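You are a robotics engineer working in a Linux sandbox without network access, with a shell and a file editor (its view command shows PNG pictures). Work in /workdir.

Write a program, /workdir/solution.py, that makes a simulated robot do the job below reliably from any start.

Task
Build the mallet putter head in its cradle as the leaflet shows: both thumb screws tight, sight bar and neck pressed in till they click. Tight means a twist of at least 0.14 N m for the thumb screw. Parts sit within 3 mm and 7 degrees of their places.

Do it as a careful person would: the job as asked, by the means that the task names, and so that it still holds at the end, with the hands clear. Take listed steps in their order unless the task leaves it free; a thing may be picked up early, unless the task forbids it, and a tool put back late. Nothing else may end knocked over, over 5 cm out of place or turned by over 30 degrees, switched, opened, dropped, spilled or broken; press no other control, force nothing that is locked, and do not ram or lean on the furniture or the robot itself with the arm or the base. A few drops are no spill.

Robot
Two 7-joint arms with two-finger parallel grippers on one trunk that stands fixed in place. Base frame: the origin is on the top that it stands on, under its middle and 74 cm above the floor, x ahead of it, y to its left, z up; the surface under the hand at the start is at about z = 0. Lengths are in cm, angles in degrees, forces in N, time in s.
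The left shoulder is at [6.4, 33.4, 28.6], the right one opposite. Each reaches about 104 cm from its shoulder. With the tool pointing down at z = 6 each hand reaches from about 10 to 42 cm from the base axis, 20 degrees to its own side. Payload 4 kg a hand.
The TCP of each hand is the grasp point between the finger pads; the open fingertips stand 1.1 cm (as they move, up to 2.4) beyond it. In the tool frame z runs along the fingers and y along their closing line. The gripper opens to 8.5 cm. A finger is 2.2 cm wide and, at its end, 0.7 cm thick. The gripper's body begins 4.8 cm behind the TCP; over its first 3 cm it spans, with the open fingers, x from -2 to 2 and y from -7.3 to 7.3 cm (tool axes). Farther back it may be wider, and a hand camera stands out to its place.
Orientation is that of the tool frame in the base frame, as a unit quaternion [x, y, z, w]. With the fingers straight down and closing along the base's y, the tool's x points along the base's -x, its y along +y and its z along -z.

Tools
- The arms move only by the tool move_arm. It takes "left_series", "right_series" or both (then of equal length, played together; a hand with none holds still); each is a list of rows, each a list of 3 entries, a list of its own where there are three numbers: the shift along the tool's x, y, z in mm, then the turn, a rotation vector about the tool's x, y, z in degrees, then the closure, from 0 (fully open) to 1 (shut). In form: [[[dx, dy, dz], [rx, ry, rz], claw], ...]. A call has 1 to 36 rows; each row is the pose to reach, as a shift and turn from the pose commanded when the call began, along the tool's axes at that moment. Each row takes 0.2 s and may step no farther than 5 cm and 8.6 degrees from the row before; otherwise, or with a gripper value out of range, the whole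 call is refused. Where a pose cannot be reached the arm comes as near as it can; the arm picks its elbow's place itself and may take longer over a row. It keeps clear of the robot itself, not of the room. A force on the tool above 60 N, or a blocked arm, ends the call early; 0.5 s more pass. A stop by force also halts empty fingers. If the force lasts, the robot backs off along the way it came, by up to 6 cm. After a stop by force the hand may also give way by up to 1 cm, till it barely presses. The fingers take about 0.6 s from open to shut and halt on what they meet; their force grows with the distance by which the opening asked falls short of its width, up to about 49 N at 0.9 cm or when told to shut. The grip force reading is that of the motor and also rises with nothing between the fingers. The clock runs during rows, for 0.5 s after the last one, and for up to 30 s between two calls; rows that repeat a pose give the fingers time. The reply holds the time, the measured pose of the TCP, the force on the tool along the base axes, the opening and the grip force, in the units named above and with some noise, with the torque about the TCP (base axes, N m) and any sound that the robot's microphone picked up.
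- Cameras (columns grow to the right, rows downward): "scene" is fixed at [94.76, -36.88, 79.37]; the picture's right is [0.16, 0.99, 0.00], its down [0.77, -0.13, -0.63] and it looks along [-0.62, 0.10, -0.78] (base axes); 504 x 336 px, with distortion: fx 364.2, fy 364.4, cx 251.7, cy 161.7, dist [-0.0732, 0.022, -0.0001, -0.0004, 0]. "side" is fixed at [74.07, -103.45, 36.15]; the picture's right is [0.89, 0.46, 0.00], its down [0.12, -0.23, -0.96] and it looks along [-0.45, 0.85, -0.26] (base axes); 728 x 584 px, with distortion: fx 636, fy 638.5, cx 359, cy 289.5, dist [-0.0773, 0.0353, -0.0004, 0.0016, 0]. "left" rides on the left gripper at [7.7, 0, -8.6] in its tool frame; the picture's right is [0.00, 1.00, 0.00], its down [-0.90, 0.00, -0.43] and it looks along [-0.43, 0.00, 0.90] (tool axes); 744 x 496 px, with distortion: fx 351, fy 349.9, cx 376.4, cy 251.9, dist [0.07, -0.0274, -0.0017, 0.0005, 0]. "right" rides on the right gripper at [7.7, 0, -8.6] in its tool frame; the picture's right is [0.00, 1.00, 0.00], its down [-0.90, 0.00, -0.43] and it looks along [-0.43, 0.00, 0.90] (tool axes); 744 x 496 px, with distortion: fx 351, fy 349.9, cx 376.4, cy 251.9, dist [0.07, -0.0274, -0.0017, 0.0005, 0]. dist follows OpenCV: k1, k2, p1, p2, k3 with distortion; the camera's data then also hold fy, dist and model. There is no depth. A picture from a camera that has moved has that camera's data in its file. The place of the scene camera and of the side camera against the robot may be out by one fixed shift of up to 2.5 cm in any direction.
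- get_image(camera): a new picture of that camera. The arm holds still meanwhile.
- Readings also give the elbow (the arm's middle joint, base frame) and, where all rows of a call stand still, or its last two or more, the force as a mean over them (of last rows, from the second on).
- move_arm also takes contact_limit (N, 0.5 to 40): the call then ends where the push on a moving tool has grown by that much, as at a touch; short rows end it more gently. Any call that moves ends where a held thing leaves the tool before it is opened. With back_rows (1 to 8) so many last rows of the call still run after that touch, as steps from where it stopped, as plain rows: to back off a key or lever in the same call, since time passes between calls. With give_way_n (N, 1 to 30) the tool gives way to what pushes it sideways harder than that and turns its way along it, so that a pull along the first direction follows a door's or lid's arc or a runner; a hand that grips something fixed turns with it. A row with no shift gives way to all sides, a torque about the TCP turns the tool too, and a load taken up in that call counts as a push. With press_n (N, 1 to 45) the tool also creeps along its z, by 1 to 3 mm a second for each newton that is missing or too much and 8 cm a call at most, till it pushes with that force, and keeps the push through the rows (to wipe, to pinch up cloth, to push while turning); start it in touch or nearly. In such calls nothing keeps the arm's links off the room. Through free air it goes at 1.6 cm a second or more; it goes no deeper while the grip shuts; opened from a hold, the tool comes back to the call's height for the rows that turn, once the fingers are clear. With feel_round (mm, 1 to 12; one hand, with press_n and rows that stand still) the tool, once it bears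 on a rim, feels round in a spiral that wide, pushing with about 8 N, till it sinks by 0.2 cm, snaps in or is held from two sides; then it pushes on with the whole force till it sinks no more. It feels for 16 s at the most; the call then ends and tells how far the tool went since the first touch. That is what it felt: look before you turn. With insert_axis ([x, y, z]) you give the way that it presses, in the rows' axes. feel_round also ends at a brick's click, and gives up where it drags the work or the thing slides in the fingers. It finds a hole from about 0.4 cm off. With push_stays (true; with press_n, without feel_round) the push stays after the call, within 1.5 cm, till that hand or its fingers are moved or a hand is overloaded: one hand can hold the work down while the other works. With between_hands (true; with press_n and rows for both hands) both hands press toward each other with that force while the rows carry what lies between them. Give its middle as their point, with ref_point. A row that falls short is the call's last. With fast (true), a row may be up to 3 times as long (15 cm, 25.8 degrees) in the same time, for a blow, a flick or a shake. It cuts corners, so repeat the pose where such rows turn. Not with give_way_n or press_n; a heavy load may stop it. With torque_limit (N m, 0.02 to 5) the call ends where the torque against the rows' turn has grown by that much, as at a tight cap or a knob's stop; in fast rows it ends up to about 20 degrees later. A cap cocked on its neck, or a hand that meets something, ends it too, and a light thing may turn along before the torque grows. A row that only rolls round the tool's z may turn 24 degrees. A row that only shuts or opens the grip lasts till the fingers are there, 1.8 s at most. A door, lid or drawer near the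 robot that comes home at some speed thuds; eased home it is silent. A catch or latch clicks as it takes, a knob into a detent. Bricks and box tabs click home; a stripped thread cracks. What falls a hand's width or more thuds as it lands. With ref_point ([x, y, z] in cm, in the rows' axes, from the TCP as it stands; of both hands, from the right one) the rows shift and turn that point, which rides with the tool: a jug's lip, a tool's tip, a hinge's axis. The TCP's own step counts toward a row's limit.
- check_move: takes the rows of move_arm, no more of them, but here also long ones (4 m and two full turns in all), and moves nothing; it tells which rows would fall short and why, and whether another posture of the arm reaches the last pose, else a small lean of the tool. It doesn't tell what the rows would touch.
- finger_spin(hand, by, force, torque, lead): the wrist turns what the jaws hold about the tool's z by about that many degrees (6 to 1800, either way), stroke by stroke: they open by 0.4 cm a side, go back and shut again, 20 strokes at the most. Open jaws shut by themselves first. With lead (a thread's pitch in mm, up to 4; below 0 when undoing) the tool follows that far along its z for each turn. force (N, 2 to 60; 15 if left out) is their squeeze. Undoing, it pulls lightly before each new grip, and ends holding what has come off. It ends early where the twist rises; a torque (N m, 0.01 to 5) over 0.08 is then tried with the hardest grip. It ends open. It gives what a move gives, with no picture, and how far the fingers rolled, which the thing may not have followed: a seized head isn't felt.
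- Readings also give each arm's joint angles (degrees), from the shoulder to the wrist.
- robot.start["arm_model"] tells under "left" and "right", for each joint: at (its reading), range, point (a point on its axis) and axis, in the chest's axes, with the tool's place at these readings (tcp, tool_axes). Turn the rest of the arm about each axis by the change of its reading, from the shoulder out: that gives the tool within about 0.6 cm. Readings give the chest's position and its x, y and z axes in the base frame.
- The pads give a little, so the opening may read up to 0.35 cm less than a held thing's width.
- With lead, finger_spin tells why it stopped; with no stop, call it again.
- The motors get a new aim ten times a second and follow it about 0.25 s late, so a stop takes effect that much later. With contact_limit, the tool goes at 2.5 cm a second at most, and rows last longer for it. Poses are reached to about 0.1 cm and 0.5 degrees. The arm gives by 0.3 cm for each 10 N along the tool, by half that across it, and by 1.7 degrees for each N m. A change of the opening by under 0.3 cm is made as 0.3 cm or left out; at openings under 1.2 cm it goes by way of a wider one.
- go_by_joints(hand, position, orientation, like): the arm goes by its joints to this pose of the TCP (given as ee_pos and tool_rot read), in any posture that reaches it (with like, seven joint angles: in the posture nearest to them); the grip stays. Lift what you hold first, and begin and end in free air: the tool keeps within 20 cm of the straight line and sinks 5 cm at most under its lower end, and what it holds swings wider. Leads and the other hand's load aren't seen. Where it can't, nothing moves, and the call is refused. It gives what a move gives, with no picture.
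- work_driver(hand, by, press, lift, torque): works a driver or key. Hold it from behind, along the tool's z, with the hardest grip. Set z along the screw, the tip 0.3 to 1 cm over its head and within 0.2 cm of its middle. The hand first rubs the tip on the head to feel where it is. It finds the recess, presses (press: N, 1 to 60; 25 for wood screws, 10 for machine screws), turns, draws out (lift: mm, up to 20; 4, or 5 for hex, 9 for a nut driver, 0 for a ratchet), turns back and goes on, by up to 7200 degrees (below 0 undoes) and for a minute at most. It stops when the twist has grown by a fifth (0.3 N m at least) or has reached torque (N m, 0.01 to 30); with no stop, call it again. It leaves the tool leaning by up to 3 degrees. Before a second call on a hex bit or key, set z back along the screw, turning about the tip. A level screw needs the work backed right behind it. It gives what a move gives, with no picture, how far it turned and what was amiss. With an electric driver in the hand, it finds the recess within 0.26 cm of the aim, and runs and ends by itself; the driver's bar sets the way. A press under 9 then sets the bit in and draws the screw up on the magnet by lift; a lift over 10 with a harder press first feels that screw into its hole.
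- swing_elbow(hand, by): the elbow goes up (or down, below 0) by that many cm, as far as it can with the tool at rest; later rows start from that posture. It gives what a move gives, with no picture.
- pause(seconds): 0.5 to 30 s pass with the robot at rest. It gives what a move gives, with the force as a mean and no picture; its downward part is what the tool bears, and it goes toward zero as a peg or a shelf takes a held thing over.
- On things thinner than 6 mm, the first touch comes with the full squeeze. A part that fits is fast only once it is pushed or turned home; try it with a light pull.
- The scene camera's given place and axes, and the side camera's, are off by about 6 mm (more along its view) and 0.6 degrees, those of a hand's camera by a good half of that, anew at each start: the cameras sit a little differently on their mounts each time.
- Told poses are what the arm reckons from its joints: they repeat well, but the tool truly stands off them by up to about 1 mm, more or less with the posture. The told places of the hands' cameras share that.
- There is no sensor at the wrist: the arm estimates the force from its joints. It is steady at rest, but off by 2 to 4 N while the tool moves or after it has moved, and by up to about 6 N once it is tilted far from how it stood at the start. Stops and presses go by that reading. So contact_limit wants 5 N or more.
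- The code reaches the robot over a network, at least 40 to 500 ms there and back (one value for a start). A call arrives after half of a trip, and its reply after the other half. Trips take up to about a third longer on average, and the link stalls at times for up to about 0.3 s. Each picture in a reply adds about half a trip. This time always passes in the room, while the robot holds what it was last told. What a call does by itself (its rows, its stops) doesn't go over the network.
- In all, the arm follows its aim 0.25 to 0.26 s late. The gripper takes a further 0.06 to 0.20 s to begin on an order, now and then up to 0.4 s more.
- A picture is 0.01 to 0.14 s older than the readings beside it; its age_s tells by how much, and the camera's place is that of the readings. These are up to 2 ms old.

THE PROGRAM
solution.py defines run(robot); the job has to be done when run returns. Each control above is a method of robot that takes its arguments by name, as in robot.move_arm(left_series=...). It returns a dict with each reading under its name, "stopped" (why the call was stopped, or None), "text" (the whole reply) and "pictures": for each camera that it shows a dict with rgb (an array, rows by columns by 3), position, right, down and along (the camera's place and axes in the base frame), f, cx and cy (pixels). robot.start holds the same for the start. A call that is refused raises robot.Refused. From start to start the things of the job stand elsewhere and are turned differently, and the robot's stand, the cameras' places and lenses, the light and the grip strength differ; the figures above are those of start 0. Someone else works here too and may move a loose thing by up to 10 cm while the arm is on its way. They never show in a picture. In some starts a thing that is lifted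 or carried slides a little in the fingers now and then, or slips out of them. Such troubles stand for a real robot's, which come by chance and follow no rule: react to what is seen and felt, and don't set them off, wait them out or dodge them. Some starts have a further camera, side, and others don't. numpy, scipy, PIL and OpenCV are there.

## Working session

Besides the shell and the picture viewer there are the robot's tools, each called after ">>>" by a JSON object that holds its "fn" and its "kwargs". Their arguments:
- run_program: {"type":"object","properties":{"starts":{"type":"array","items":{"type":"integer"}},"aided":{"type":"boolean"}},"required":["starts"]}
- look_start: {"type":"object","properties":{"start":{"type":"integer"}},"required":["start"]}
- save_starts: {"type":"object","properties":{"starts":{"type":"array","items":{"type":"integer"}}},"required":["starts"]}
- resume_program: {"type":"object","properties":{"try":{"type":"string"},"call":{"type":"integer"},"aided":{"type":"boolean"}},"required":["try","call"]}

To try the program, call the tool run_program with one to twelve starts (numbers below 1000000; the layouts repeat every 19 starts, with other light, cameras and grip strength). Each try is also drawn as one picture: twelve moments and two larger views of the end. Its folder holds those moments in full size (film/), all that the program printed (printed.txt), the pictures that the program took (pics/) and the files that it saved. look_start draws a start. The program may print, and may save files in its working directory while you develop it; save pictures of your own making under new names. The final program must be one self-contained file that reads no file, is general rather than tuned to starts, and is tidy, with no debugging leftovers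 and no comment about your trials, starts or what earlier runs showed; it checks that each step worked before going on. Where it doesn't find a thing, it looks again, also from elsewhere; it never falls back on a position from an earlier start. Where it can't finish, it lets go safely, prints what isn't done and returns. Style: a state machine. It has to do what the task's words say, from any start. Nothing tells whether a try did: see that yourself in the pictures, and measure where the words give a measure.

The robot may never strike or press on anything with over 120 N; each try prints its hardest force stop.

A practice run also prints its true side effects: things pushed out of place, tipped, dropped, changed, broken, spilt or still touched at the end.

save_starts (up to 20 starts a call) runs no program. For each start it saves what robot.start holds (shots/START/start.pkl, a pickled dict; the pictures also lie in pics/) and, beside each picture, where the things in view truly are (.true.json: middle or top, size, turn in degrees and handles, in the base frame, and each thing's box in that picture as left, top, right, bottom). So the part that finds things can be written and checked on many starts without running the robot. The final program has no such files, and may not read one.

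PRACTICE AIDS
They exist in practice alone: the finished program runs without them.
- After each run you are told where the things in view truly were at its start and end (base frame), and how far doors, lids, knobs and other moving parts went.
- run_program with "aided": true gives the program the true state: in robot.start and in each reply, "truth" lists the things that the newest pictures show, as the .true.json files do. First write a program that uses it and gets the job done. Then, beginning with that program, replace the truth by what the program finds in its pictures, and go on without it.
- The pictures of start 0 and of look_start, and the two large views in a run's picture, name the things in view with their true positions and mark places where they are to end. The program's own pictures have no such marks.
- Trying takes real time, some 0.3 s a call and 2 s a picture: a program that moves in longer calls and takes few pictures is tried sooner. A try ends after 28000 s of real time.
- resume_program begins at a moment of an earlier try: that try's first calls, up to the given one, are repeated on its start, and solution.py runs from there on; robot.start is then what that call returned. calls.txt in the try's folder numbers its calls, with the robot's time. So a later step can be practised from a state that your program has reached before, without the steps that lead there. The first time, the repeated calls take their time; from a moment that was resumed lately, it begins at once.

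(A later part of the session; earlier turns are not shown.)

```bash
cd /workdir; cat src/60_plan.py
```

```text
# ------------------------------------------------------------------------------------------------
# Planning grips and transfers
# ------------------------------------------------------------------------------------------------

FINGER_MARGIN = 0.12
DROP = 0.3
LEAST_SLACK = 0.8
STEEPEST = 67.0
TRAVEL_HEIGHT = 5.0
STOP_COST = 3.0


class Grip:
    """The pose of the tool in the frame of a part that it holds."""

    def __init__(self, pose, width, cost):
        self.pose, self.width, self.cost = pose, width, cost


@functools.lru_cache(maxsize=None)
def grips_of(kind):
    """For each pinch and slant, the grips that hold best and keep the fingers off the floor as the
    part is taken in any one way of lying and is set down in any other, or into its seat."""
    rests = [rest[2] for rest in kind.rests]
    floors = rests + [np.array([0, 0, 1, -kind.sink])]
    floors += [rest + (0, 0, 0, DROP - 0.01) for rest in rests[:kind.stands] if len(rests) > 1]
    sides, depths = np.array(list(itertools.product(np.linspace(-0.9, 0.9, 19),
                                                    np.linspace(-0.2, 1.3, 31)))).T

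    def inside(points):
        """How far points lie within the outline of the pads, for each place of these."""
        return np.minimum(1.1 - np.abs(points[:, 0] - sides[:, None]), depths[:, None] - points[:, 2])

    grips = []
    for pinch, slant in itertools.product(kind.pinches, range(-180, 180, 15)):
        aim = pinch.frame @ DOWN @ turn(y=slant)
        facing = [k for k, floor in enumerate(floors) if abs(floor[:3] @ aim[:3, 1]) < 0.1
                  and angle_between(floor[:3], -aim[:3, 2]) < STEEPEST]
        if not facing:
            continue
        patch = np.array(list(itertools.product(np.linspace(-1, 1, 9), [0], np.linspace(-1, 1, 15))))
        cover = inside(apply(inverse(aim) @ pinch.frame, patch * (pinch.patch[0], 0, pinch.patch[1])))
        costs = pinch.cost + 3 * (1 - np.clip(cover / 0.4, 0, 1).mean(1)) + 0.15 * np.abs(sides) + 0.1 * depths
        edges = apply(inverse(aim), kind.solid.edges()[0][:, 0])
        beside = edges[np.abs(np.abs(edges[:, 1]) - pinch.width / 2 - 0.4) < 0.32]
        usable = (cover.max(1) > 0.2) & (inside(beside).max(1, initial=-1) < -0.04)
        tools = np.array([aim @ shift(side, 0, depth - tip_reach(pinch.width))
                          for side, depth in zip(sides, depths)])
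        shut, ajar = (carried(tools, hand_balls(pinch.width + slack)) for slack in (0.12, LEAST_SLACK))
        for balls, margin in ((shut, 0.02), (ajar, 0.1)):
            gaps = kind.solid.distance(balls[usable, :, :3]) - balls[usable, :, 3]
            usable[usable] = gaps.min(1) > margin
        above = {k: usable & ((shut[..., :3] @ floors[k][:3] + floors[k][3] - shut[..., 3]).min(1) > FINGER_MARGIN)
                 for k in facing}
        best = {np.argmin(np.where(above[a] & above[b], costs, np.inf))
                for a, b in itertools.product(facing, facing) if a <= len(rests) and (above[a] & above[b]).any()}
        grips += [Grip(tools[k] @ turn(z=flip), pinch.width, costs[k]) for k in best for flip in (0, 180)]
    return grips


def drop_for(tools, width):
    """How far hands at these poses have to rise for their fingers to keep off the mat."""
    balls = carried(tools, hand_balls(width))
    return np.maximum(FINGER_MARGIN - (balls[..., 2] - balls[..., 3]).min(1), 0)


def unlikeness(these, those):
    """For each pair of poses, from 0 where they are turned alike to 4 where half a turn apart."""
    return 3 - np.einsum("aij,bij->ab", these[:, :3, :3], those[:, :3, :3])


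def hover_of(tool):
    return raised(tool @ shift(z=-3), 3)


class Stand:
    """A pose at which a part is taken or left.  rim: the height of the surface that it sinks into
    there, or is set on.  tools (spin, grip): the poses of a hand that holds it there.
    costs (arm, spin, grip): how much each of these is to be avoided.  landing: the same for a hand
    that brings the part, which may let go of it just over the mat."""

    def __init__(self, pose, rim, tools, costs):
        self.pose, self.rim, self.tools, self.costs = pose, rim, tools, costs
        self.landing = self

    def rule_out(self, arm, tool, angle=10):
        turned = 3 - np.einsum("sgij,ij->sg", self.tools[..., :3, :3], tool[:3, :3])
        near = np.linalg.norm(self.tools[..., :3, 3] - tool[:3, 3], axis=-1) < 1.5
        self.costs[arm][near & (turned < np.radians(angle) ** 2)] = np.inf


class Transfer:
    """One carrying of a thing by an arm, from one pose of the tool to another.  The goal is the
    thing's pose at its end."""

    def __init__(self, arm, thing, grip, pick, place, goal, rim):
        self.arm, self.thing, self.grip = arm, thing, grip
        self.pick, self.place, self.goal, self.rim = pick, place, goal, rim
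        self.to_seat = self.back = False

    def turn_back(self):
        self.place, self.goal = self.pick, self.pick @ inverse(self.grip.pose)
        self.rim -= self.depth()
        self.to_seat, self.back = False, True

    def balls(self):
        """What the hand and its load take up."""
        load = carried(inverse(self.grip.pose), self.thing.kind.balls)[0]
        return np.vstack([hand_balls(self.grip.width), load])

    def depth(self):
        """How far the thing sinks in at its goal."""
        return self.rim - apply(self.goal, self.thing.solid.corners)[:, 2].min()

    def above_goal(self):
        return raised(self.place, self.depth() + (3.0 if self.thing.kind in CARRIERS else 2.0))


class Planner:
    """Plans the moving of one thing, with the arm that is not at work taken as parked."""

    def __init__(self, scene, arms, thing, banned=(), ignore=()):
        """banned: arms and poses with which a hold has failed."""
        self.scene, self.arms, self.thing, self.banned = scene, arms, thing, banned
        self.ignore, self.grips = [thing, *ignore], grips_of(thing.kind)
        self.routers = [Router(scene, arm, other.parked_balls) for arm, other in zip(arms, arms[::-1])]
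        self.bases = np.vstack([arm.parked_balls[:6] for arm in arms])
        self.reached, self.carries = {}, {}

    def stand(self, pose, rim=0.0, care=1.0, drop=0.0):
        """care: how much a leaning hand is to be avoided there.  drop: how far the part may fall."""
        kind = self.thing.kind
        if kind.round and 20 < tilt_of(pose) < 160:
            pose = pose @ turn(z=np.degrees(np.arctan2(pose[2, 1], pose[2, 0])))
        tools = (pose @ kind.spins)[:, None] @ np.array([grip.pose for grip in self.grips])
        leans, slopes = lean_of(tools), np.abs(tools[..., 2, 1])
        costs = np.where((leans < STEEPEST) & (slopes < (0.2 if kind.round else 0.6)),
                         care * ((leans / 45) ** 2 + leans / 60), np.inf)
        strains = np.array([arm.chain.strain(tools.reshape(-1, 4, 4)).reshape(costs.shape)
                            for arm in self.arms])
        costs[np.isinf(strains.min(0))] = np.inf
        for width in {grip.width for grip in self.grips}:
            chosen = np.isfinite(costs) & [grip.width == width for grip in self.grips]
            if drop and chosen.any():
                falls = np.minimum(drop_for(tools[chosen], width), drop)
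                tools[chosen, 2, 3] += falls
                costs[chosen] += falls
            for slack, lift in ((0.0, 0.0), (LEAST_SLACK, 0.0), (1.5, 0.5)):
                chosen &= np.isfinite(costs)
                if chosen.any():
                    balls = carried(shift(z=lift) @ tools[chosen], hand_balls(width + slack))
                    gaps = self.scene.gap(balls, self.ignore)
                    if lift:
                        crowding = np.clip(3.5 - ball_gap(balls, self.bases), 0, None)
                        costs[chosen] += 2 * np.clip(0.6 - gaps, 0, 1) + crowding
                    else:
                        costs[chosen] += np.where(gaps > 0.03, 0, np.inf)
        stand = Stand(pose, rim, tools, costs + strains)
        for arm, tool in self.banned:
            stand.rule_out(self.arms.index(arm), tool, 20)
        return stand

    def free_spots(self):
        """Places on the bare mat with room for the thing and the hand, and their costs."""
        scene, thing = self.scene, self.thing
        room = scene.room(thing) - np.hypot(*thing.kind.size[:2]) / 2
        reach, home, way = ([np.linalg.norm(TABLE - point[:2], axis=-1) for point in points] for points in (
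            [arm.chain.base for arm in self.arms], [scene.first(CRADLE).centre], [thing.centre]))
        costs = (0.4 * np.clip(5 - room, 0, None) + 0.01 * (home[0] + way[0])
                 + 0.02 * np.abs(np.array(reach) - 40).min(0))
        costs[(room < 1.5) | (np.min(reach, axis=0) < 20) | (scene.depth(lifted(TABLE, 0.0)) > 14)] = np.inf
        spots = []
        while len(spots) < 10 and np.isfinite(costs.min()):
            best = np.unravel_index(np.argmin(costs), costs.shape)
            spots.append((costs[best], TABLE[best]))
            costs[np.linalg.norm(TABLE - TABLE[best], axis=-1) < 9] = np.inf
        return spots

    def stops(self):
        """Stands at which the thing can be left for a new grip."""
        kind, stands = self.thing.kind, []
        present = max(range(len(kind.rests)), key=lambda k: kind.rests[k][2, :3] @ self.thing.pose[2, :3])
        for cost, spot in self.free_spots():
            for rest in (kind.rests[k] for k in sorted({*range(kind.stands), present})):
                for yaw in kind.yaws(rest, 45):
                    stands.append(self.stand(flat(*spot, 0, yaw) @ rest))
                    stands[-1].landing = self.stand(stands[-1].pose, drop=DROP)
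                    stands[-1].landing.costs += STOP_COST + cost
        block = self.scene.first(BLOCK)
        for berth in NECK_BERTHS if block and kind is NECK else ():
            stands.append(self.stand(block.pose @ berth, block.pose[2, 3] + 1.4))
            stands[-1].landing = self.stand(stands[-1].pose, stands[-1].rim)
            stands[-1].landing.costs += STOP_COST
        return [stand for stand in stands if np.isfinite(stand.costs).any()]

    def reach(self, a, tool, grip):
        """The joint angles with which the empty hand gets to a hold and lifts from it, or None."""
        key = a, grip, tool.round(3).tobytes()
        if key not in self.reached:
            arm, router, ajar = self.arms[a], self.routers[a], hand_balls(grip.width + LEAST_SLACK)
            entry = line(hover_of(tool), tool, 1.0)
            balls = carried(entry, ajar)
            own = self.thing.solid.distance(apply(grip.pose @ inverse(tool), balls[..., :3])) - balls[..., 3]
            way = (min(self.scene.gap(balls, self.ignore).min(), own.min()) > 0.03
                   and router.route(arm.joints, arm.tool, hover_of(tool), ajar, self.ignore, TRAVEL_HEIGHT))
            ending = entry[1::2] + [raised(tool, 3)]
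            self.reached[key] = router.straight(way[1], ending, self.ignore) if way else None
        return self.reached[key]

    def can_carry(self, a, transfer):
        key = a, transfer.pick.round(3).tobytes(), transfer.place.round(3).tobytes()
        if key not in self.carries:
            router, joints = self.routers[a], self.reach(a, transfer.pick, transfer.grip)
            way = router.route(joints, raised(transfer.pick, 3), transfer.above_goal(), transfer.balls(),
                               self.ignore, TRAVEL_HEIGHT)
            ending = [transfer.place] + line(transfer.place, hover_of(transfer.place), 2.0)
            self.carries[key] = bool(way) and router.straight(way[1], ending, self.ignore) is not None
        return self.carries[key]

    def link(self, source, target, a, g):
        """The transfer between two stands by that arm and grip.  If it does not work out, the
        costs of the stands are raised, and it gives None."""
        picks, places = source.tools[:, g], target.tools[:, g]
        costs = source.costs[a, :, g, None] + target.costs[a, :, g] + 0.1 * unlikeness(picks, places)
        i, j = np.unravel_index(np.argmin(costs), costs.shape)
        for stand, tool in ((source, picks[i]), (target, places[j])):
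            if self.reach(a, tool, self.grips[g]) is None:
                stand.rule_out(a, tool)
                return None
        transfer = Transfer(self.arms[a], self.thing, self.grips[g], picks[i], places[j],
                            target.pose @ self.thing.kind.spins[j], target.rim)
        if self.can_carry(a, transfer):
            return transfer
        source.costs[a, i, g] += 0.3
        target.costs[a, j, g] += 2.0
        return None

    def search(self, stands, endings, limit):
        """The transfers of the cheapest chain from the first stand on that stands the test.
        endings: what it costs to end at each stand."""
        efforts = np.add.outer([0.4 * arm.parked for arm in self.arms], [grip.cost + 0.01 for grip in self.grips])
        for _ in range(200):
            picks = np.array([stand.costs.min(1) + efforts for stand in stands], np.float32)
            links = picks[:, None] + np.array([stand.landing.costs.min(1) for stand in stands], np.float32)
            costs, before = dijkstra(links.min((2, 3)), indices=0, return_predecessors=True)
            chain = [np.argmin(costs + endings)]
            if not (costs + endings)[chain[0]] < limit:
                break
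            self.cost = (costs + endings)[chain[0]]
            while chain[0]:
                chain.insert(0, before[chain[0]])
            transfers = [self.link(stands[s], stands[t].landing,
                                   *np.unravel_index(np.argmin(links[s, t]), efforts.shape))
                         for s, t in zip(chain, chain[1:])]
            if all(transfers):
                return transfers
        return []

    def plan(self, seat=None, rim=0.0):
        """The transfers that bring the thing to its seat, or with no seat out of the way."""
        stands = [self.stand(self.thing.pose)]
        if np.isinf(stands[0].costs).all():
            return []
        if seat is None:
            stands += [stand for stand in self.stops() if difference(stand.pose, self.thing.pose)[0] > 5]
            usual = self.thing.kind.rests[0][2, :3]
            endings = [np.inf] + [angle_between(stand.pose[2, :3], usual) / 30 for stand in stands[1:]]
            return self.search(stands, endings, np.inf)
        stands.append(self.stand(seat, rim, 2.0))
        transfers = self.search(stands, [np.inf, 0], STOP_COST + 2.5)
        if not transfers:
            stands += self.stops()
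            transfers = self.search(stands, [np.inf, 0] + [np.inf] * (len(stands) - 2), 40)
        if transfers:
            transfers[-1].to_seat = True
        return transfers


def viewpoints(scene, arm, point, distance, like, eyes):
    """Costs and tool poses from which the arm's camera sees the point well, the handiest first.
    like: a pose to keep near.  eyes: places from which it has been looked at already."""
    aim = DOWN @ shift(*-apply(MOUNT, distance * unit((0, -0.06, 1))))
    leans = [(0, 0)] + list(itertools.product((18, 33), range(0, 360, 45)))
    tools = np.array([shift(*point) @ turn(z=way) @ turn(y=lean) @ turn(z=yaw - way) @ aim
                      for lean, way in leans for yaw in range(0, 360, 20)])
    costs = arm.chain.strain(tools) + lean_of(tools) / 12 + 0.15 * unlikeness(like[None], tools)[0]
    for eye in eyes:
        costs += 3 * np.exp(-(((tools @ MOUNT)[:, :3, 3] - eye) ** 2).sum(1) / (0.5 * distance) ** 2)
    costs[scene.gap(carried(tools, hand_balls(FULL_OPENING))) < 1.5] = np.inf
    return [(costs[k], tools[k]) for k in np.argsort(costs)[:25] if np.isfinite(costs[k])]
```

```bash
cd /workdir; cat src/70_job.py
```

```text
# ------------------------------------------------------------------------------------------------
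# The job
# ------------------------------------------------------------------------------------------------

TIGHT = 0.2
MOST_TRIES = 20


class Step:
    """A step of the leaflet.  place: the part's seat on its base.  rim: the height, on the base,
    from which the part is guided.  For a part that has to be fastened, proud: how far above its
    seat it stands before that; spot: where on it the fingertips go; yaws: how they may be turned."""

    def __init__(self, name, kind, base, place, rim, proud=0.0, spot=None, yaws=range(0, 360, 30)):
        self.name, self.kind, self.base, self.place, self.rim = name, kind, base, place, rim
        self.proud, self.spot, self.yaws = proud, spot, yaws
        self.tries, self.fast = 0, not proud


def leaflet_steps():
    sides = ("left", "right")
    return ([Step("mallet body into the cradle", BODY, CRADLE, (0, 0, 0.8), 1.6),
             Step("face insert into its slot", INSERT, BODY, (0, -4.67, 0.4), 2.6)]
            + [Step(f"{kind.name} into the {side} {row} pocket", kind, BODY, (*place, 0.4), 1.8)
               for kind, row, places in ((BRASS, "front", FRONT_POCKETS), (RED, "rear", REAR_POCKETS))
               for side, place in zip(sides, places)]
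            + [Step("crown plate on to the body", CROWN, BODY, (0, 0, 1.8), 2.6)]
            + [Step(f"{side} thumb screw in and tight", SCREW, BODY, (*place, 1.5), 2.6, 0.3, (0, 0, 1.25))
               for side, place in zip(sides, SCREW_HOLES)]
            + [Step("sight bar pressed in", BAR, CROWN, (0, 0.4, 0), 0.8, 0.4, (0, 0, 1.0)),
               Step("neck pressed in", NECK, BODY, (*SOCKET, 0.8), 2.6, 0.2, (0, 0.6, 5.25), (90, 270))])


class Job:
    """The state machine.  Each state is a method that gives the next state, or None at the end.

    survey - inspect - choose - locate - plan - approach - pick - carry - align - lower - release
    - check, and for screws, sight bar and neck on to fasten - tighten or press - check.  A part
    that needs a new grip, or is in the way, goes from release back to choose.  search, lost,
    put_back, recover and give_up deal with what goes wrong.
    """

    def __init__(self, robot):
        self.scene, self.steps = Scene(), leaflet_steps()
        self.rig = Rig(robot, self.scene)
        self.arm = self.part = self.transfer = self.hold = self.target = None
        self.views, self.sights, self.banned = [], [], []
        self.aside, self.misses = False, 0

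    def run(self):
        state = self.survey
        while state:
            state = self.advance(state)

    def advance(self, state):
        try:
            return state()
        except (ArithmeticError, LookupError, TypeError, ValueError, cv2.error) as fault:
            if state in (self.survey, self.finish, self.give_up):
                raise
            return self.setback(f"no result from {state.__name__} ({fault!r})", self.recover)

    # -- helpers ---------------------------------------------------------------------------------

    @property
    def step(self):
        return self.steps[0]

    @property
    def cradle(self):
        return self.scene.first(CRADLE)

    def seat(self, proud=0.0):
        return self.scene.first(self.step.base).pose @ shift(*self.step.place) @ shift(z=proud)

    def rim(self):
        return self.scene.first(self.step.base).pose[2, 3] + self.step.rim

    def take_in(self, views, point):
        """Brings the scene round a point up to date."""
        known = len(self.scene.loose())
        review_things(self.scene, views, point)
        find_things(self.scene, views[-1:])
        if len(self.scene.loose()) < known:
            self.plan_search(point)

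    def plan_search(self, point):
        """Lists the sights in which to seek a part: round that point, then all over the table."""
        spots = [apply(self.cradle.pose, (x, y, 0)) for x in (0, 22, -22, 42, -42) for y in (3, -20)]
        spots.sort(key=lambda spot: np.linalg.norm(spot - point))
        self.sights = ([(point, WIDE + 3), (point, WIDE)] + [(spot, FAR) for spot in spots]
                       + [(spot, WIDE) for spot in spots])

    def anchor(self, view):
        """Measures the cradle and then what is in it, as this hand sees them from here."""
        group = [thing for thing in self.scene.things if thing.seated]
        others = [thing for thing in self.scene.around(self.cradle, 0.0) if not thing.seated]
        reaches = reaches_for(0.3, view.scale(self.cradle.centre))
        fit_edges(group, [view], (0.3, 0.3, 0.15, 0.05, 0.05, 1.0), reaches, others)
        group.remove(self.cradle)
        if group:
            fit_edges(group, [view], (0.05, 0.05, 0.002, 0.01, 0.01, 0.4), reaches[-3:], others + [self.cradle])

    def in_seat(self, view):
        """The step's part as the picture shows it in its seat, or None."""
        kind, proud = self.step.kind, self.step.proud
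        search = Search(self.scene, kind, [view], self.part)
        part = max((search.measure(self.seat(height), (0.06, 0.06, 0.03 + proud / 4, 0.5, 0.5, 1), 0.2)
                    for height in {0.0, proud}), key=lambda reading: reading.edges)
        others = [thing for thing in self.scene.around(part, 0.5) if thing is not self.part]
        return part if view.bears_out(part, others) > 0.65 or min(part.edges, part.colour) > 0.5 else None

    def draft(self, part, aside, ignore=()):
        """The first transfer on the part's way to its seat or out of the way, or None."""
        planner = Planner(self.scene, self.rig.arms, part, self.banned, ignore)
        transfers = planner.plan() if aside else planner.plan(self.seat(self.step.proud), self.rim())
        return next(iter(transfers), None)

    def holding(self):
        width = self.transfer.grip.width
        return max(width - 0.5, 0.1) < self.arm.opening < width + 0.3

    def back_off(self):
        hover = hover_of(self.arm.tool)
        self.arm.move(line(self.arm.tool, hover, 1.5))
        self.arm.settle(hover, 0.5)

    def free_hand(self):
        """Sets down what the hand holds right where it is, opens the jaws and draws them back."""
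        arm, part = self.arm, self.part
        if part and part.held:
            arm.move(line(arm.tool, raised(arm.tool, -arm.tool[2, 3]), 0.5), contact_limit=8)
            part.pose, part.held, part.scale = arm.tool @ self.hold.pose, False, 0.0
        if arm and not arm.parked:
            arm.set_opening(max(arm.asked, arm.opening + LEAST_SLACK))
            self.back_off()

    def setback(self, why, state):
        """Counts a failed try, and goes on with that state unless there have been too many."""
        print(f"{self.step.name}: {why}")
        self.step.tries += 1
        return state if self.step.tries < MOST_TRIES else self.give_up

    # -- finding the parts -----------------------------------------------------------------------

    def survey(self):
        """Looks over the table with both hands, and calibrates their cameras."""
        rig = self.rig
        for arm in rig.arms:
            arm.open_views.append(arm.view(arm.robot.start["pictures"][arm.side], rig.other(arm)))
        views = [arm.open_views[0] for arm in rig.arms]
        for arm in rig.arms:
            rig.rise(arm)
        for azimuth in (25, 45, 0):
            for arm, inward in zip(rig.arms, (-1, 1)):
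                pose = arm.chain.from_polar((31, inward * azimuth, SURVEY_HEIGHT, 0, 0, 0))
                rig.travel(arm, pose, floor=SURVEY_HEIGHT - 3)
                views.append(rig.look(arm))
            find_things(self.scene, views)
            if self.cradle:
                self.cradle.seated = True
                for arm in rig.arms:
                    rig.choose_parking(arm)
                self.plan_search(self.cradle.centre)
                return self.inspect
        print("The cradle is nowhere to be seen.")
        return self.give_up

    def inspect(self):
        """Has a close look at the cradle, for loose parts in it and round it."""
        view = self.rig.look_at(self.cradle.centre, WIDE)
        if view:
            self.anchor(view)
            self.take_in([view], self.cradle.centre)
        return self.choose

    def choose(self):
        """Takes the next part that the leaflet asks for, or first what lies on it or in its seat."""
        if not self.steps:
            return self.finish
        if self.sights and any(kind.pinches for kind in self.scene.missing()):
            return self.search
        parts = [thing for thing in self.scene.loose() if thing.kind is self.step.kind]
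        if not parts:
            self.step.tries += MOST_TRIES // 3
            self.plan_search(self.cradle.centre)
            return self.setback(f"no {self.step.kind.name} is to be seen", self.search)
        part = max(parts, key=lambda thing: (thing is self.part, thing.score))
        ghosts = [(Thing(part.kind, self.seat(lift)), 0.35) for lift in (0.2, 1.5, 3.0)]
        ghosts += [(Thing(part.kind, raised(part.pose, 1.0)), -0.2)]
        self.part = next((thing for thing in self.scene.loose() if thing is not part
                          and any(thing.overlaps(*ghost) for ghost in ghosts)), part)
        self.aside = self.part is not part
        return self.locate

    def search(self):
        """Takes one more look for missing parts."""
        point, distance = self.sights.pop(0)
        view = self.rig.look_at(point, distance)
        if view:
            review_things(self.scene, [view], point)
            find_things(self.scene, [view])
        return self.choose

    def locate(self):
        """Has a close look at the part and at what lies round it, and a second one if in doubt."""
        part, self.views = self.part, []
        draft = self.draft(part, self.aside)
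        for _ in range(2):
            point = part.centre
            view = self.rig.look_at(point, WIDE if part.kind in CARRIERS else NEAR,
                                    draft and draft.arm, draft and draft.pick)
            if view is None:
                return self.setback(f"no place from which to see the {part.kind.name}", self.inspect)
            self.views.append(view)
            part.scale = 0.0
            self.take_in(self.views, point)
            if part not in self.scene.things:
                return self.setback(f"the {part.kind.name} is not where it was seen", self.choose)
            if part.score > CLEAR and part.usual and part.spread is not LOOSE:
                break
        return self.plan

    # -- moving a part ---------------------------------------------------------------------------

    def plan(self):
        """Finds a grip and a way for the part; if other parts allow none, one of them goes first."""
        part = self.part
        self.transfer = self.draft(part, self.aside)
        if self.transfer:
            return self.approach
        near = self.scene.around(part, 6.0) + self.scene.around(Thing(self.step.kind, self.seat()), 6.0)
        near = [thing for thing in self.scene.loose() if thing in near and thing is not part]
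        near.sort(key=lambda thing: np.linalg.norm(thing.centre - part.centre))
        if near and self.draft(part, self.aside, near):
            for thing in [thing for thing in near if self.draft(part, self.aside, [thing])] + near:
                if self.draft(thing, True):
                    self.part, self.aside = thing, True
                    return self.setback(f"the {thing.kind.name} is in the way", self.locate)
        self.banned, self.scene.margin = [], NARROW_MARGIN
        self.step.tries += 2
        return self.setback(f"no grip found for the {part.kind.name}", self.locate)

    def approach(self):
        """Goes to just over the part, and measures it once more from there."""
        transfer, part, rig = self.transfer, self.part, self.rig
        arm = self.arm = transfer.arm
        self.banned.append((arm, transfer.pick))
        rig.park(rig.other(arm))
        arm.set_opening(transfer.grip.width + LEAST_SLACK)
        if not (rig.travel(arm, hover_of(transfer.pick)) and arm.can_reach([transfer.pick])):
            return self.setback(f"the hand cannot get to the {part.kind.name} like this", self.plan)
        arm.set_opening(rig.widest_opening(transfer.pick, transfer.grip.width))
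        views = [rig.look(arm)] + self.views * (part.spread is LOOSE)
        if views[0].share_shown(part) < 0.6:
            return self.pick
        fresh = Search(self.scene, part.kind, views, part).measure(part.pose, part.spread, 0.3)
        distance, angle = part.kind.mismatch(fresh.pose, part.pose)
        if fresh.score < LIKELY or distance > 0.5 or angle > 12:
            return self.setback(f"the {part.kind.name} does not lie as it did", self.locate)
        transfer.pick = part.kind.alike(fresh.pose, part.pose) @ inverse(part.pose) @ transfer.pick
        part.adopt(fresh)
        return self.pick

    def pick(self):
        """Lowers the open jaws round the part, shuts them and lifts it."""
        transfer, arm, part = self.transfer, self.arm, self.part
        near = between(transfer.pick, hover_of(transfer.pick), 0.35)
        if not arm.move(line(arm.tool, near, 1.0), contact_limit=15):
            arm.move(line(near, transfer.pick, 0.4), contact_limit=10)
        if difference(arm.tool, transfer.pick)[0] > 0.25:
            self.back_off()
            return self.setback("the fingers met something on their way down", self.locate)
        arm.settle(transfer.pick, 0.03)
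        opening = arm.asked
        arm.set_opening(0.0)
        if not self.holding():
            why = f"the jaws shut to {arm.opening:.2f} cm, which is not the {part.kind.name}"
            arm.set_opening(opening)
            self.back_off()
            return self.setback(why, self.locate)
        self.hold = Hold(part.kind, inverse(transfer.grip.pose), self.rig.look(arm), self.scene.around(part, 0.0))
        part.held, self.misses = True, 0
        self.rig.sounds.clear()
        arm.move(line(arm.tool, raised(arm.tool, 3.0), 0.75))
        return self.carry

    def carry(self):
        """Takes the part to just over its goal."""
        transfer, arm = self.transfer, self.arm
        arrived = (self.holding() and self.rig.travel(arm, transfer.above_goal(), transfer.balls(), [self.part])
                   and arm.can_reach([transfer.place]))
        if not self.holding():
            return self.lost
        if not arrived:
            self.banned.append((arm, transfer.place))
            return self.setback(f"no way with the {self.part.kind.name} like this", self.put_back)
        return self.align

    def put_back(self):
        """Makes the place where the part was taken its goal."""
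        if self.transfer.back:
            return self.release
        self.transfer.turn_back()
        return self.carry

    def align(self):
        """Measures, in one picture, how the part sits in the fingers and where it is to go."""
        transfer, part = self.transfer, self.part
        view = self.rig.look(self.arm)
        self.hold.follow(view, self.misses > 0)
        part.pose = view.tool @ self.hold.pose
        if transfer.to_seat:
            self.anchor(view)
            transfer.goal = part.kind.alike(self.seat(self.step.proud), transfer.goal)
            transfer.rim = self.rim()
        if part.kind.round:
            transfer.goal = part.kind.alike(transfer.goal, part.pose)
        place = transfer.goal @ inverse(self.hold.pose)
        transfer.place = raised(place, drop_for(place, transfer.grip.width)[0])
        return self.lower

    def lower(self):
        """Lowers the part to its goal.  If it lands on the rim, it is measured anew, and from then
        on the hand also feels round for the way in."""
        transfer, arm = self.transfer, self.arm
        depth = transfer.depth()
        above = raised(transfer.place, depth + 0.4)
        slack = np.clip(depth - 0.4, 0.25, 0.45) if transfer.to_seat else 0.5

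        def short():
            return arm.tool[2, 3] - transfer.place[2, 3]

        if not arm.move(line(arm.tool, above, 0.8), contact_limit=10):
            arm.settle(above)
            if self.holding():
                arm.move(line(above, raised(transfer.place, -0.05), 0.2), contact_limit=8)
        if self.holding() and self.misses and depth > 0.3 and slack < short() < depth + 0.3:
            arm.move([arm.tool] * 3, press_n=12, feel_round=3, insert_axis=(-arm.tool[2, :3]).tolist())
        if not self.holding():
            return self.lost
        if short() < slack:
            return self.release
        self.misses += 1
        if self.misses > 2 and transfer.back:
            return self.release
        arm.move(line(arm.tool, transfer.above_goal(), 1.0))
        if not self.holding():
            return self.lost
        if self.misses < 3:
            return self.align
        self.misses = 0
        return self.setback(f"the {self.part.kind.name} does not go down to its place", self.put_back)

    def release(self):
        """Lets go of the part and draws the hand back."""
        transfer, arm, part = self.transfer, self.arm, self.part
        part.pose, part.spread, part.held = arm.tool @ self.hold.pose, FIRM, False
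        arm.set_opening(self.rig.widest_opening(arm.tool, transfer.grip.width))
        self.back_off()
        part.pose, part.scale = transfer.goal, 0.0
        if transfer.back:
            return self.inspect
        self.banned, self.rig.eyes = [], []
        self.step.tries += not transfer.to_seat
        if self.step.tries >= MOST_TRIES:
            return self.give_up
        return self.check if transfer.to_seat else self.choose

    def lost(self):
        """The part has left the fingers; it may have fallen into its seat, or lies near the hand."""
        part = self.part
        part.pose, part.held = self.arm.tool @ self.hold.pose, False
        self.scene.things.remove(part)
        self.back_off()
        self.banned, self.rig.eyes = [], []
        self.plan_search(part.centre * (1, 1, 0))
        over_seat = self.transfer.to_seat and np.linalg.norm((part.pose - self.seat())[:2, 3]) < 4
        return self.setback(f"the {part.kind.name} slipped out of the fingers",
                            self.check if over_seat else self.choose)

    def recover(self):
        """Begins the step anew with an empty hand, from a look at the part's seat."""
        self.free_hand()
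        return self.check

    # -- finishing a step ------------------------------------------------------------------------

    def check(self):
        """Looks whether the part sits in its seat, if need be from two sides."""
        step, scene, views, reading = self.step, self.scene, [], None
        point = (self.cradle.centre + self.seat()[:3, 3]) / 2
        while reading is None and len(views) < 2:
            views.append(self.rig.look_at(point, WIDE - 2, self.arm))
            if views[-1] is None:
                return self.setback("no place from which to see the cradle", self.check)
            self.anchor(views[-1])
            reading = self.in_seat(views[-1])
        if self.part in scene.things:
            scene.things.remove(self.part)
        if reading is None:
            step.fast = not step.proud
            self.take_in(views, point)
            self.plan_search(point)
            return self.setback(f"the {step.kind.name} is not in its seat", self.choose)
        part = self.part = reading
        seat = self.seat(0.0 if step.fast else step.proud)
        part.pose = flat(*part.pose[:2, 3], seat[2, 3], yaw_of(part.pose)) if part.kind in CARRIERS else seat
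        part.seated = True
        scene.things.append(part)
        if not step.fast:
            return self.fasten
        print("Done:", self.steps.pop(0).name)
        self.part, self.banned, self.rig.eyes, scene.margin = None, [], [], WIDE_MARGIN
        return self.choose

    def fasten(self):
        """Brings a hand upright over the part: open to turn a screw, shut to press anything else."""
        step, screw = self.step, self.step.kind is SCREW
        width = SCREW.pinches[0].width * screw
        grips = [shift(*step.spot) @ turn(z=yaw) @ DOWN @ shift(z=-tip_reach(width)) for yaw in step.yaws]
        hovers = np.array([raised(self.seat() @ grip, 4.0) for grip in grips])
        choices = [(strain + abs(arm.chain.to_polar(hover)[5]) / 90, arm, hover) for arm in self.rig.arms
                   for hover, strain in zip(hovers, arm.chain.strain(hovers)) if np.isfinite(strain)]
        choice = self.rig.send(choices, 1.7 * width)
        if choice is None:
            return self.setback(f"no way to the {step.kind.name}", self.check)
        self.arm, grip = choice[1], inverse(self.seat()) @ raised(choice[2], -4.0)
        self.anchor(self.rig.look(self.arm))
        self.target = self.seat() @ grip
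        return self.tighten if screw else self.press

    def tighten(self):
        """Turns the screw down with the fingers till it takes the twist."""
        step, arm = self.step, self.arm
        start = raised(self.target, step.proud)
        arm.move(line(arm.tool, start, 0.8), contact_limit=10)
        if difference(arm.tool, start)[0] < 0.25:
            arm.settle(start)
            for _ in range(3):
                reply = arm.call("finger_spin", hand=arm.side, by=1800, force=20, torque=TIGHT, lead=1)
                if reply["stopped"]:
                    step.fast = "torque asked" in reply["stopped"]
                    break
        self.back_off()
        return self.check if step.fast else self.setback("the screw is not tight yet", self.check)

    def press(self):
        """Feels for the top of the part, and presses it down till it clicks."""
        step, arm = self.step, self.arm

        def proud():
            return arm.tool[2, 3] - self.target[2, 3]

        def clicked():
            return any("snap" in sound or "click" in sound for sound in self.rig.sounds)

        above = raised(self.target, step.proud + 0.6)
        if not arm.move(line(arm.tool, above, 1.0), contact_limit=10):
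            arm.settle(above)
            arm.move(line(above, self.target, 0.2), contact_limit=8)
        if proud() < step.proud + 0.25:
            arm.move([arm.tool] * 10, press_n=45)
            if not clicked():
                arm.move(line(arm.tool, raised(arm.tool, -0.45), 0.1))
            step.fast = proud() < (0.3 if clicked() else 0.3 * step.proud)
        self.back_off()
        return self.check if step.fast else self.setback("it has not clicked home", self.check)

    # -- the end ---------------------------------------------------------------------------------

    def finish(self):
        for arm in self.rig.arms:
            self.rig.park(arm)
        print("The putter head is built.")

    def give_up(self):
        """Sets down what the hand holds, takes both hands away and tells what is left to do."""
        self.free_hand()
        for arm in self.rig.arms:
            if arm.parking is not None:
                self.rig.park(arm)
        print("Not done: " + "; ".join(step.name for step in self.steps) + ".")


def run(robot):
    Job(robot).run()
```

```bash
cd /workdir; cat src/50_arm.py src/55_scene.py src/65_rig.py; cat dev/rp.py dev/r1.py
```

```text
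# ------------------------------------------------------------------------------------------------
# Arms
# ------------------------------------------------------------------------------------------------

ROW_SHIFT, ROW_TURN = 4.2, 7.6


def line(start, goal, step=ROW_SHIFT):
    """Poses from start (left out) straight to goal, a row apart."""
    distance, angle = difference(start, goal)
    count = int(max(distance / step, angle / ROW_TURN)) + 1
    return [between(start, goal, k / count) for k in range(1, count + 1)]


def raised(pose, by):
    return shift(z=by) @ pose


class Chain:
    """The kinematics of an arm."""

    def __init__(self, start, side):
        model = start["arm_model"][side]
        chest = pose_of(np.array(start["chest axes"], float).T, start["chest position"])
        self.at, self.range = np.array(model["at"], float), np.array(model["range"], float)
        self.tool = chest @ pose_of(Rotation.from_matrix(np.array(model["tool_axes"]).T).as_matrix(),
                                    model["tcp"])
        points, axes = apply(chest, model["point"]), unit(np.array(model["axis"]) @ chest[:3, :3].T)
        self.base = np.array([points[0, 0], points[0, 1], 0.0])
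        self.shoulder = np.array([points[0, 0], points[0, 1], points[1, 2]])
        self.lines = np.stack([np.c_[points, np.ones(7)], np.c_[axes, np.zeros(7)]], -1)
        self.twists = np.zeros((7, 4, 4))
        self.twists[:, :3, :3] = cross(np.eye(3)[None], axes[:, None])
        self.twists[:, :3, 3] = cross(points, axes)
        self.squares = self.twists @ self.twists

    def forward(self, joints):
        """The pose of the tool, and a point and the axis of each joint."""
        angles = np.radians(joints - self.at)[:, None, None]
        frames = np.eye(4) + np.sin(angles) * self.twists + (1 - np.cos(angles)) * self.squares
        for k in range(1, 7):
            frames[k] = frames[k - 1] @ frames[k]
        lines = frames @ self.lines
        return frames[6] @ self.tool, lines[:, :3, 0], lines[:, :3, 1]

    def follow(self, joints, poses):
        """The joint angles along the poses, each reached by the least motion, as the arm does it.
        None if a pose is out of reach or a joint comes near its limit."""
        margin = np.array([5, 5, 5, 2.5, 6, 4, 6])
        low = np.minimum(self.range[:, 0] + margin, joints - 0.3)
        high = np.maximum(self.range[:, 1] - margin, joints + 0.3)
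        track = []
        tool, points, axes = self.forward(joints)
        for pose in poses:
            for _ in range(12):
                error = np.concatenate([
                    pose[:3, 3] - tool[:3, 3],
                    30 * np.radians(rotation_vector(pose[:3, :3] @ tool[:3, :3].T))])
                if error @ error < 0.02:
                    break
                slopes = np.concatenate([cross(axes, tool[:3, 3] - points), 30 * axes], 1)
                step = np.degrees(slopes @ np.linalg.solve(slopes.T @ slopes + np.eye(6), error))
                joints = joints + step * min(1, 10 / np.abs(step).max())
                tool, points, axes = self.forward(joints)
            else:
                return None
            if (joints < low).any() or (joints > high).any():
                return None
            track.append(joints)
        return track

    def link_balls(self, joints):
        """Balls that cover the base and the upper arm (the first 13), and the forearm."""
        points = self.forward(joints)[1]
        stations = ((self.base, self.shoulder, (4.9, 4.9, 4.9, 5.0, 5.6, 6.6)),
                    (self.shoulder, points[3], (7.2, 6.6, 5.6, 5.2, 5.2, 5.8, 6.6)),
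                    (points[3], points[5], (6.6, 5.6, 5.0, 4.6, 4.8, 5.2)))
        return np.vstack([np.c_[np.linspace(a, b, len(radii)), radii] for a, b, radii in stations])

    def to_polar(self, tool):
        """Radius and azimuth of the wrist, height of the TCP, the tool's lean (two) and roll."""
        x, y, _ = apply(tool, (0, 0, -WRIST)) - self.base
        azimuth = np.degrees(np.arctan2(y, x))
        local = turn(z=-azimuth) @ tool
        plumb = swung(local, 2, -UP)
        lean = rotation_vector(local[:3, :3] @ plumb[:3, :3].T)
        return np.array([np.hypot(x, y), azimuth, tool[2, 3], lean[0], lean[1], yaw_of(plumb)])

    def from_polar(self, polar):
        radius, azimuth, height, lean_x, lean_y, roll = polar
        tool = (shift(*self.base) @ turn(z=azimuth) @ shift(radius) @ turn(lean_x, lean_y)
                @ turn(z=roll) @ turn(x=180) @ shift(z=WRIST))
        tool[2, 3] = height
        return tool

    def sweep(self, start, goal, winding=0, bow=0.0):
        """Poses from start to goal round the arm's base, bowed in or out on the way."""
        start = self.to_polar(start)
        change = self.to_polar(goal) - start + (0, 0, 0, 0, 0, winding)

        def at(share):
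            bowed = bow * np.sin(np.pi * share)
            return self.from_polar(start + share * change + (bowed, 0, 0, 0, 0, 0))

        marks = [at(k / 8) for k in range(9)]
        rates = np.array([difference(a, b) for a, b in zip(marks, marks[1:])])
        count = int(8 * (rates / (ROW_SHIFT, ROW_TURN)).max()) + 1
        return [at(k / count) for k in range(1, count)] + [goal]

    def strain(self, tools):
        """How awkward tool poses are with the elbow up; inf where they are out of reach."""
        offset = tools[:, :3, 3] - WRIST * tools[:, :3, 2] - self.shoulder
        span = np.linalg.norm(offset, axis=1)
        along = offset / span[:, None]
        above = unit(UP - along * along[:, 2:])
        cosine = np.clip((31.4 ** 2 + span ** 2 - 42.1 ** 2) / (2 * 31.4 * span), -1, 1)[:, None]
        forearm = cosine * along - np.sqrt(1 - cosine ** 2) * above
        bend = np.degrees(np.arccos(np.clip((forearm * tools[:, :3, 2]).sum(1), -1, 1)))
        inwards = -(unit(offset[:, :2]) * unit(tools[:, :2, 0])).sum(1)
        strain = (np.clip(31 - span, 0, None) / 4 + np.clip(span - 65, 0, None) / 5
                  + np.clip(bend - 95, 0, None) / 10 + 3 * np.clip(inwards - 0.6, 0, None))
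        return np.where((span > 25.3) & (span < 72.3) & (bend < 113), strain, np.inf)


class Arm:
    """An arm with its hand and camera.  Both arms share the newest readings and the sounds heard."""

    def __init__(self, robot, side, readings, sounds):
        self.robot, self.side, self.readings, self.sounds = robot, side, readings, sounds
        self.chain, self.lens = Chain(robot.start, side), Lens()
        self.asked = FULL_OPENING
        self.parked, self.parking, self.parked_balls = False, None, None
        self.open_views = []

    def read(self, name):
        return np.array(self.readings[self.side + "_" + name], float)

    @property
    def tool(self):
        return pose_of(Rotation.from_quat(self.read("tool_rot")).as_matrix(), self.read("ee_pos"))

    @property
    def joints(self):
        return self.read("joint angles")

    @property
    def opening(self):
        return float(np.clip(self.read("opening"), 0, FULL_OPENING))

    def balls(self, joints=None):
        """Balls that cover the arm and its hand, as it stands or at other joint angles."""
        joints = self.joints if joints is None else joints
        hand = carried(self.chain.forward(joints)[0], hand_balls(FULL_OPENING))[0]
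        return np.vstack([self.chain.link_balls(joints), hand[hand[:, 3] > 0]])

    def call(self, control, **arguments):
        try:
            reply = getattr(self.robot, control)(**arguments)
        except self.robot.Refused as refusal:
            return {"stopped": f"refused: {refusal}", "text": ""}
        self.readings.update(reply)
        if reply.get("heard"):
            self.sounds.append(str(reply["heard"]))
        return reply

    def rows(self, poses):
        back, claw = inverse(self.tool), float(1 - self.asked / FULL_OPENING)
        return [[(10 * step[:3, 3]).tolist(), rotation_vector(step[:3, :3]).tolist(), claw]
                for step in (back @ pose for pose in poses)]

    def move(self, poses, checked=False, **options):
        """Runs through the poses; gives why the arm stopped early, or None."""
        poses = list(poses)
        while poses:
            start = self.tool
            poses[:1] = line(start, poses[0], 4.9)
            count = next((k for k, pose in enumerate(poses)
                          if k == 36 or difference(start, pose)[1] > 125), len(poses))
            if checked and not self.can_reach(poses[:count]):
                return "out of reach"
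            series = {self.side + "_series": self.rows(poses[:count])}
            stopped = self.call("move_arm", **series, **options)["stopped"]
            if stopped:
                return stopped
            poses = poses[count:]
        return None

    def settle(self, pose, tolerance=0.02):
        """Takes out what is left between the measured pose and the wanted one."""
        for _ in range(3):
            distance, angle = difference(self.tool, pose)
            if distance < tolerance and angle < 10 * tolerance:
                break
            self.move([pose])

    def set_opening(self, opening):
        self.asked = float(np.clip(opening, 0, FULL_OPENING))
        self.move([self.tool])

    def raise_elbow(self):
        """Swings the elbow back over the line from the shoulder to the wrist, if it has strayed."""
        points = self.chain.forward(self.joints)[1] - self.chain.shoulder
        if abs(points[3] @ unit(cross(UP, points[5]))) > 9:
            self.call("swing_elbow", hand=self.side, by=30)

    def can_reach(self, poses):
        """Asks the robot, which also knows how near it may come to itself."""
        return "fall short" not in self.call("check_move", **{self.side + "_series": self.rows(poses)})["text"]

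    def view(self, picture, other):
        blinds = np.vstack([self.chain.link_balls(self.joints)[:13], other.balls()])
        return View(picture, self.lens, self.tool, self.opening, blinds)

    def look(self, other):
        return self.view(self.robot.get_image(camera=self.side)["pictures"][self.side], other)


# ------------------------------------------------------------------------------------------------
# Keeping clear of things
# ------------------------------------------------------------------------------------------------

def ball_gap(balls, others):
    """The least gap between balls (pose, ball, 4) and others (the same, or one set for all)."""
    others = others.reshape((-1,) + others.shape[-2:])
    squares = ((balls[..., :3] ** 2).sum(-1)[:, :, None] + (others[..., :3] ** 2).sum(-1)[:, None]
               - 2 * balls[..., :3] @ others[..., :3].transpose(0, 2, 1))
    gaps = np.sqrt(np.maximum(squares, 0)) - balls[:, :, None, 3] - others[:, None, :, 3]
    return gaps.min((1, 2))


class Router:
    """Finds ways for an arm while the other one stands still."""

    def __init__(self, scene, arm, other_balls):
        self.scene, self.chain, self.other_balls = scene, arm.chain, other_balls

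    def gaps(self, track, poses, balls, ignore):
        """At each pose, the gap round the hand (given as balls) and the gap round the arm."""
        hand = carried(poses, balls)
        links = np.array([self.chain.link_balls(joints) for joints in track])
        arm = np.min([self.scene.gap(links[:, 7:], ignore),
                      ball_gap(np.concatenate([hand, links[:, 6:]], 1), self.other_balls) - 0.5,
                      ball_gap(hand, links[:, :13])], axis=0)
        return self.scene.gap(hand, ignore), arm

    def straight(self, joints, poses, ignore=()):
        """The joint angles at the end of a short way close to the work, or None."""
        track = self.chain.follow(joints, poses)
        if track is None or self.gaps(track, poses, HAND_BALLS, ignore)[1].min() < 0:
            return None
        return track[-1]

    def route(self, joints, start, goal, balls, ignore=(), floor=0.0):
        """A way through free air and the joint angles at its end, or None.  The balls cover the
        hand and its load; between the ends they keep above the floor."""
        lows = [(lambda at: (at[0, :, 2] - at[0, :, 3]).min())(carried(pose, balls))
                for pose in (start, goal)]
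        roll = self.chain.to_polar(goal)[5] - self.chain.to_polar(start)[5]
        windings = [0] if abs(roll) < 100 else [0, -360 * np.sign(roll)]
        shapes = ((0, 0), (5, 0), (0, -10), (11, 0), (5, 8), (11, -14), (31, 0), (31, -15))
        for (height, bow), winding in itertools.product(shapes, windings):
            top, end = (raised(pose, max(max(height, floor) - low, 0))
                        for pose, low in zip((start, goal), lows))
            poses = line(start, top) + self.chain.sweep(top, end, winding, bow) + line(end, goal)
            poses = [b for a, b in zip([start] + poses, poses) if not np.allclose(a, b)] or [goal]
            hand = self.scene.gap(carried([start] + poses, balls), ignore)
            if hand[1:].min() < min(1.0, hand[0] - 0.1, max(hand[-1] - 0.1, 0.2)):
                continue
            track = self.chain.follow(joints, poses)
            if track is not None:
                arm = self.gaps([joints] + track, [start] + poses, balls, ignore)[1]
                if arm[1:].min() >= min(0.0, arm[0] - 0.1) and arm[-1] >= 0:
                    return poses, track[-1]
        return None


# ------------------------------------------------------------------------------------------------
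# Both arms in the scene
# ------------------------------------------------------------------------------------------------

SURVEY_HEIGHT = 31.0
NEAR, WIDE, FAR = 20.0, 25.0, 38.0


class Rig:
    """Moves the arms through free air, one at a time, and looks about with their cameras."""

    def __init__(self, robot, scene):
        readings = dict(robot.start)
        self.scene, self.eyes, self.sounds = scene, [], []
        self.arms = [Arm(robot, side, readings, self.sounds) for side in ("left", "right")]
        scene.bases = [arm.chain.base for arm in self.arms]

    def other(self, arm):
        return self.arms[arm is self.arms[0]]

    def look(self, arm):
        """A picture from where the hand is.  The first few with open jaws calibrate the lens."""
        view = arm.look(self.other(arm))
        if arm.opening > FULL_OPENING - 0.05 and len(arm.open_views) < 6:
            arm.open_views.append(view)
            calibrate_by_pads(arm.open_views)
        return view

    def travel(self, arm, goal, balls=None, ignore=(), floor=TRAVEL_HEIGHT):
        """Goes through free air to the goal; tells whether it got there."""
        balls = hand_balls(round(max(arm.opening, arm.asked), 1)) if balls is None else balls
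        router = Router(self.scene, arm, self.other(arm).balls())
        way = router.route(arm.joints, arm.tool, goal, balls, ignore, floor)
        if way is None:
            return False
        arm.parked = False
        if arm.move(way[0], checked=True):
            return False
        distance, angle = difference(arm.tool, goal)
        return distance < 1.0 and angle < 3

    def rise(self, arm):
        arm.move(line(arm.tool, raised(arm.tool, max(SURVEY_HEIGHT - arm.tool[2, 3], 0.1))))

    def choose_parking(self, arm):
        """A pose out of the other arm's way that the room allows."""
        outward, balls = 1 if arm.side == "left" else -1, hand_balls(FULL_OPENING)
        router = Router(self.scene, arm, self.other(arm).balls())
        for azimuth in (35, 15, 0, -12, -25):
            pose = arm.chain.from_polar((28, outward * azimuth, SURVEY_HEIGHT, 0, 0, 0))
            way = router.route(arm.joints, arm.tool, pose, balls)
            if way and self.scene.gap(carried(pose, balls))[0] > 1:
                arm.parking, arm.parked_balls = pose, arm.balls(way[1])
                return
        arm.parking, arm.parked_balls = arm.tool, arm.balls()

    def park(self, arm):
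        if arm.parked:
            return
        if not self.travel(arm, arm.parking, floor=12):
            self.rise(arm)
            arm.raise_elbow()
            self.travel(arm, arm.parking, floor=12)
        arm.raise_elbow()
        arm.parked, arm.parked_balls = True, arm.balls()

    def send(self, choices, opening):
        """Brings a hand to one of the choices (cost, arm, pose), the cheapest that can be reached,
        with the other arm parked.  Gives that choice, or None."""
        for choice in sorted(choices, key=lambda choice: choice[0] + 0.5 * choice[1].parked):
            _, arm, pose = choice
            router = Router(self.scene, arm, self.other(arm).parked_balls)
            if router.route(arm.joints, arm.tool, pose, hand_balls(opening), (), TRAVEL_HEIGHT):
                self.park(self.other(arm))
                arm.asked = opening
                if self.travel(arm, pose):
                    arm.raise_elbow()
                    return choice
        return None

    def look_at(self, point, distance, arm=None, like=None):
        """A picture of the point from a new side, by that arm if it can; or None."""
        choice = self.send([
            (cost + 3 * (arm not in (None, each)), each, tool) for each in self.arms
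            for cost, tool in viewpoints(self.scene, each, point, distance,
                                         each.tool if like is None else like, self.eyes)], FULL_OPENING)
        if choice is None:
            return None
        view = self.look(choice[1])
        self.eyes.append(view.eye)
        return view

    def widest_opening(self, tool, width):
        """How far the jaws can open round a part at this pose, and on the way to and from it."""
        poses = [tool] + line(tool, hover_of(tool), 1.0)
        for slack in (2.0, 1.6, 1.3, 1.0):
            if self.scene.gap(carried(poses, hand_balls(round(width + slack, 1)))).min() > 0.08:
                return width + slack
        return width + LEAST_SLACK
"""replay a logged run offline: python3 dev/rp.py RUN CALL -> job object at that call (import use)"""
import sys,os; os.environ['REPLAY']='1'; sys.path.insert(0,'/workdir/dev')
import pickle,glob,cv2,numpy as np
class End(Exception): pass
def rawlog(run): return pickle.loads(b''.join(open(f,'rb').read() for f in sorted(glob.glob(glob.glob(f'/workdir/runs/{run}*/')[0]+'log.pk*'))))
def loadlog(run):
    log=rawlog(run)
    for n,k,r in log:
        for p in (r.get('pictures') or {}).values(): p['rgb']=cv2.imdecode(np.frombuffer(p['rgb'],np.uint8),-1)
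    return log
class Replay:
    class Refused(Exception): pass
    def __init__(s,log,upto): s.log=log; s.start=log[0][2]; s.i=0; s.upto=upto
    def __getattr__(s,name):
        def f(**kw):
            s.i+=1
            if s.i>s.upto or s.i>=len(s.log): raise End()
            n,k,r=s.log[s.i]
            if n!=name: print('DIVERGED at',s.i,n,name); raise End()
            return r
        return f
def replay(run,upto,src=None):
    G={}; d=glob.glob(f'/workdir/runs/{run}*/')[0]
    src=src or (d+'solution.py' if os.path.exists(d+'solution.py') else '/workdir/solution.py')
    exec(compile(open(src).read(),src,'exec'),G)
    job=G['Job'](G['Spy'](Replay(loadlog(run),upto)))
    try: job.run()
    except End: pass
    return G,job
import sys; sys.path.insert(0,'/workdir/dev')
from rp import *
G,job=replay('013_start49',373)
globals().update({k:v for k,v in G.items() if not k.startswith('__')})
tr=job.transfer; arm=tr.arm; rig=job.rig; sc=job.scene
print([ (t.kind.name,_P(t.pose)) for t in sc.things if t.kind in (LEAFLET,CRADLE,SCREW)])
print('asked',arm.asked,'opening',arm.opening,'w',tr.grip.width,'depth',sc.depth(tr.pick[:3,3]))
goal=hover_of(tr.pick)
for op in (tr.grip.width+.8,tr.grip.width+2):
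    balls=hand_balls(round(op,1)); r=Router(sc,arm,rig.other(arm).balls())
    print(op,'gap start/goal',sc.gap(carried([arm.tool,goal],balls)),'route',r.route(arm.joints,arm.tool,goal,balls,(),5) is not None, r.route(arm.joints,arm.tool,goal,balls,[job.part],5) is not None)
print(np.round(arm.joints,1),_P(arm.tool),_P(goal))
log=loadlog('013_start49'); print(log[373][0],log[374][0],log[373][2]['right_ee_pos'],log[373][2]['right_joint angles'],log[371][2]['right_joint angles'])
```

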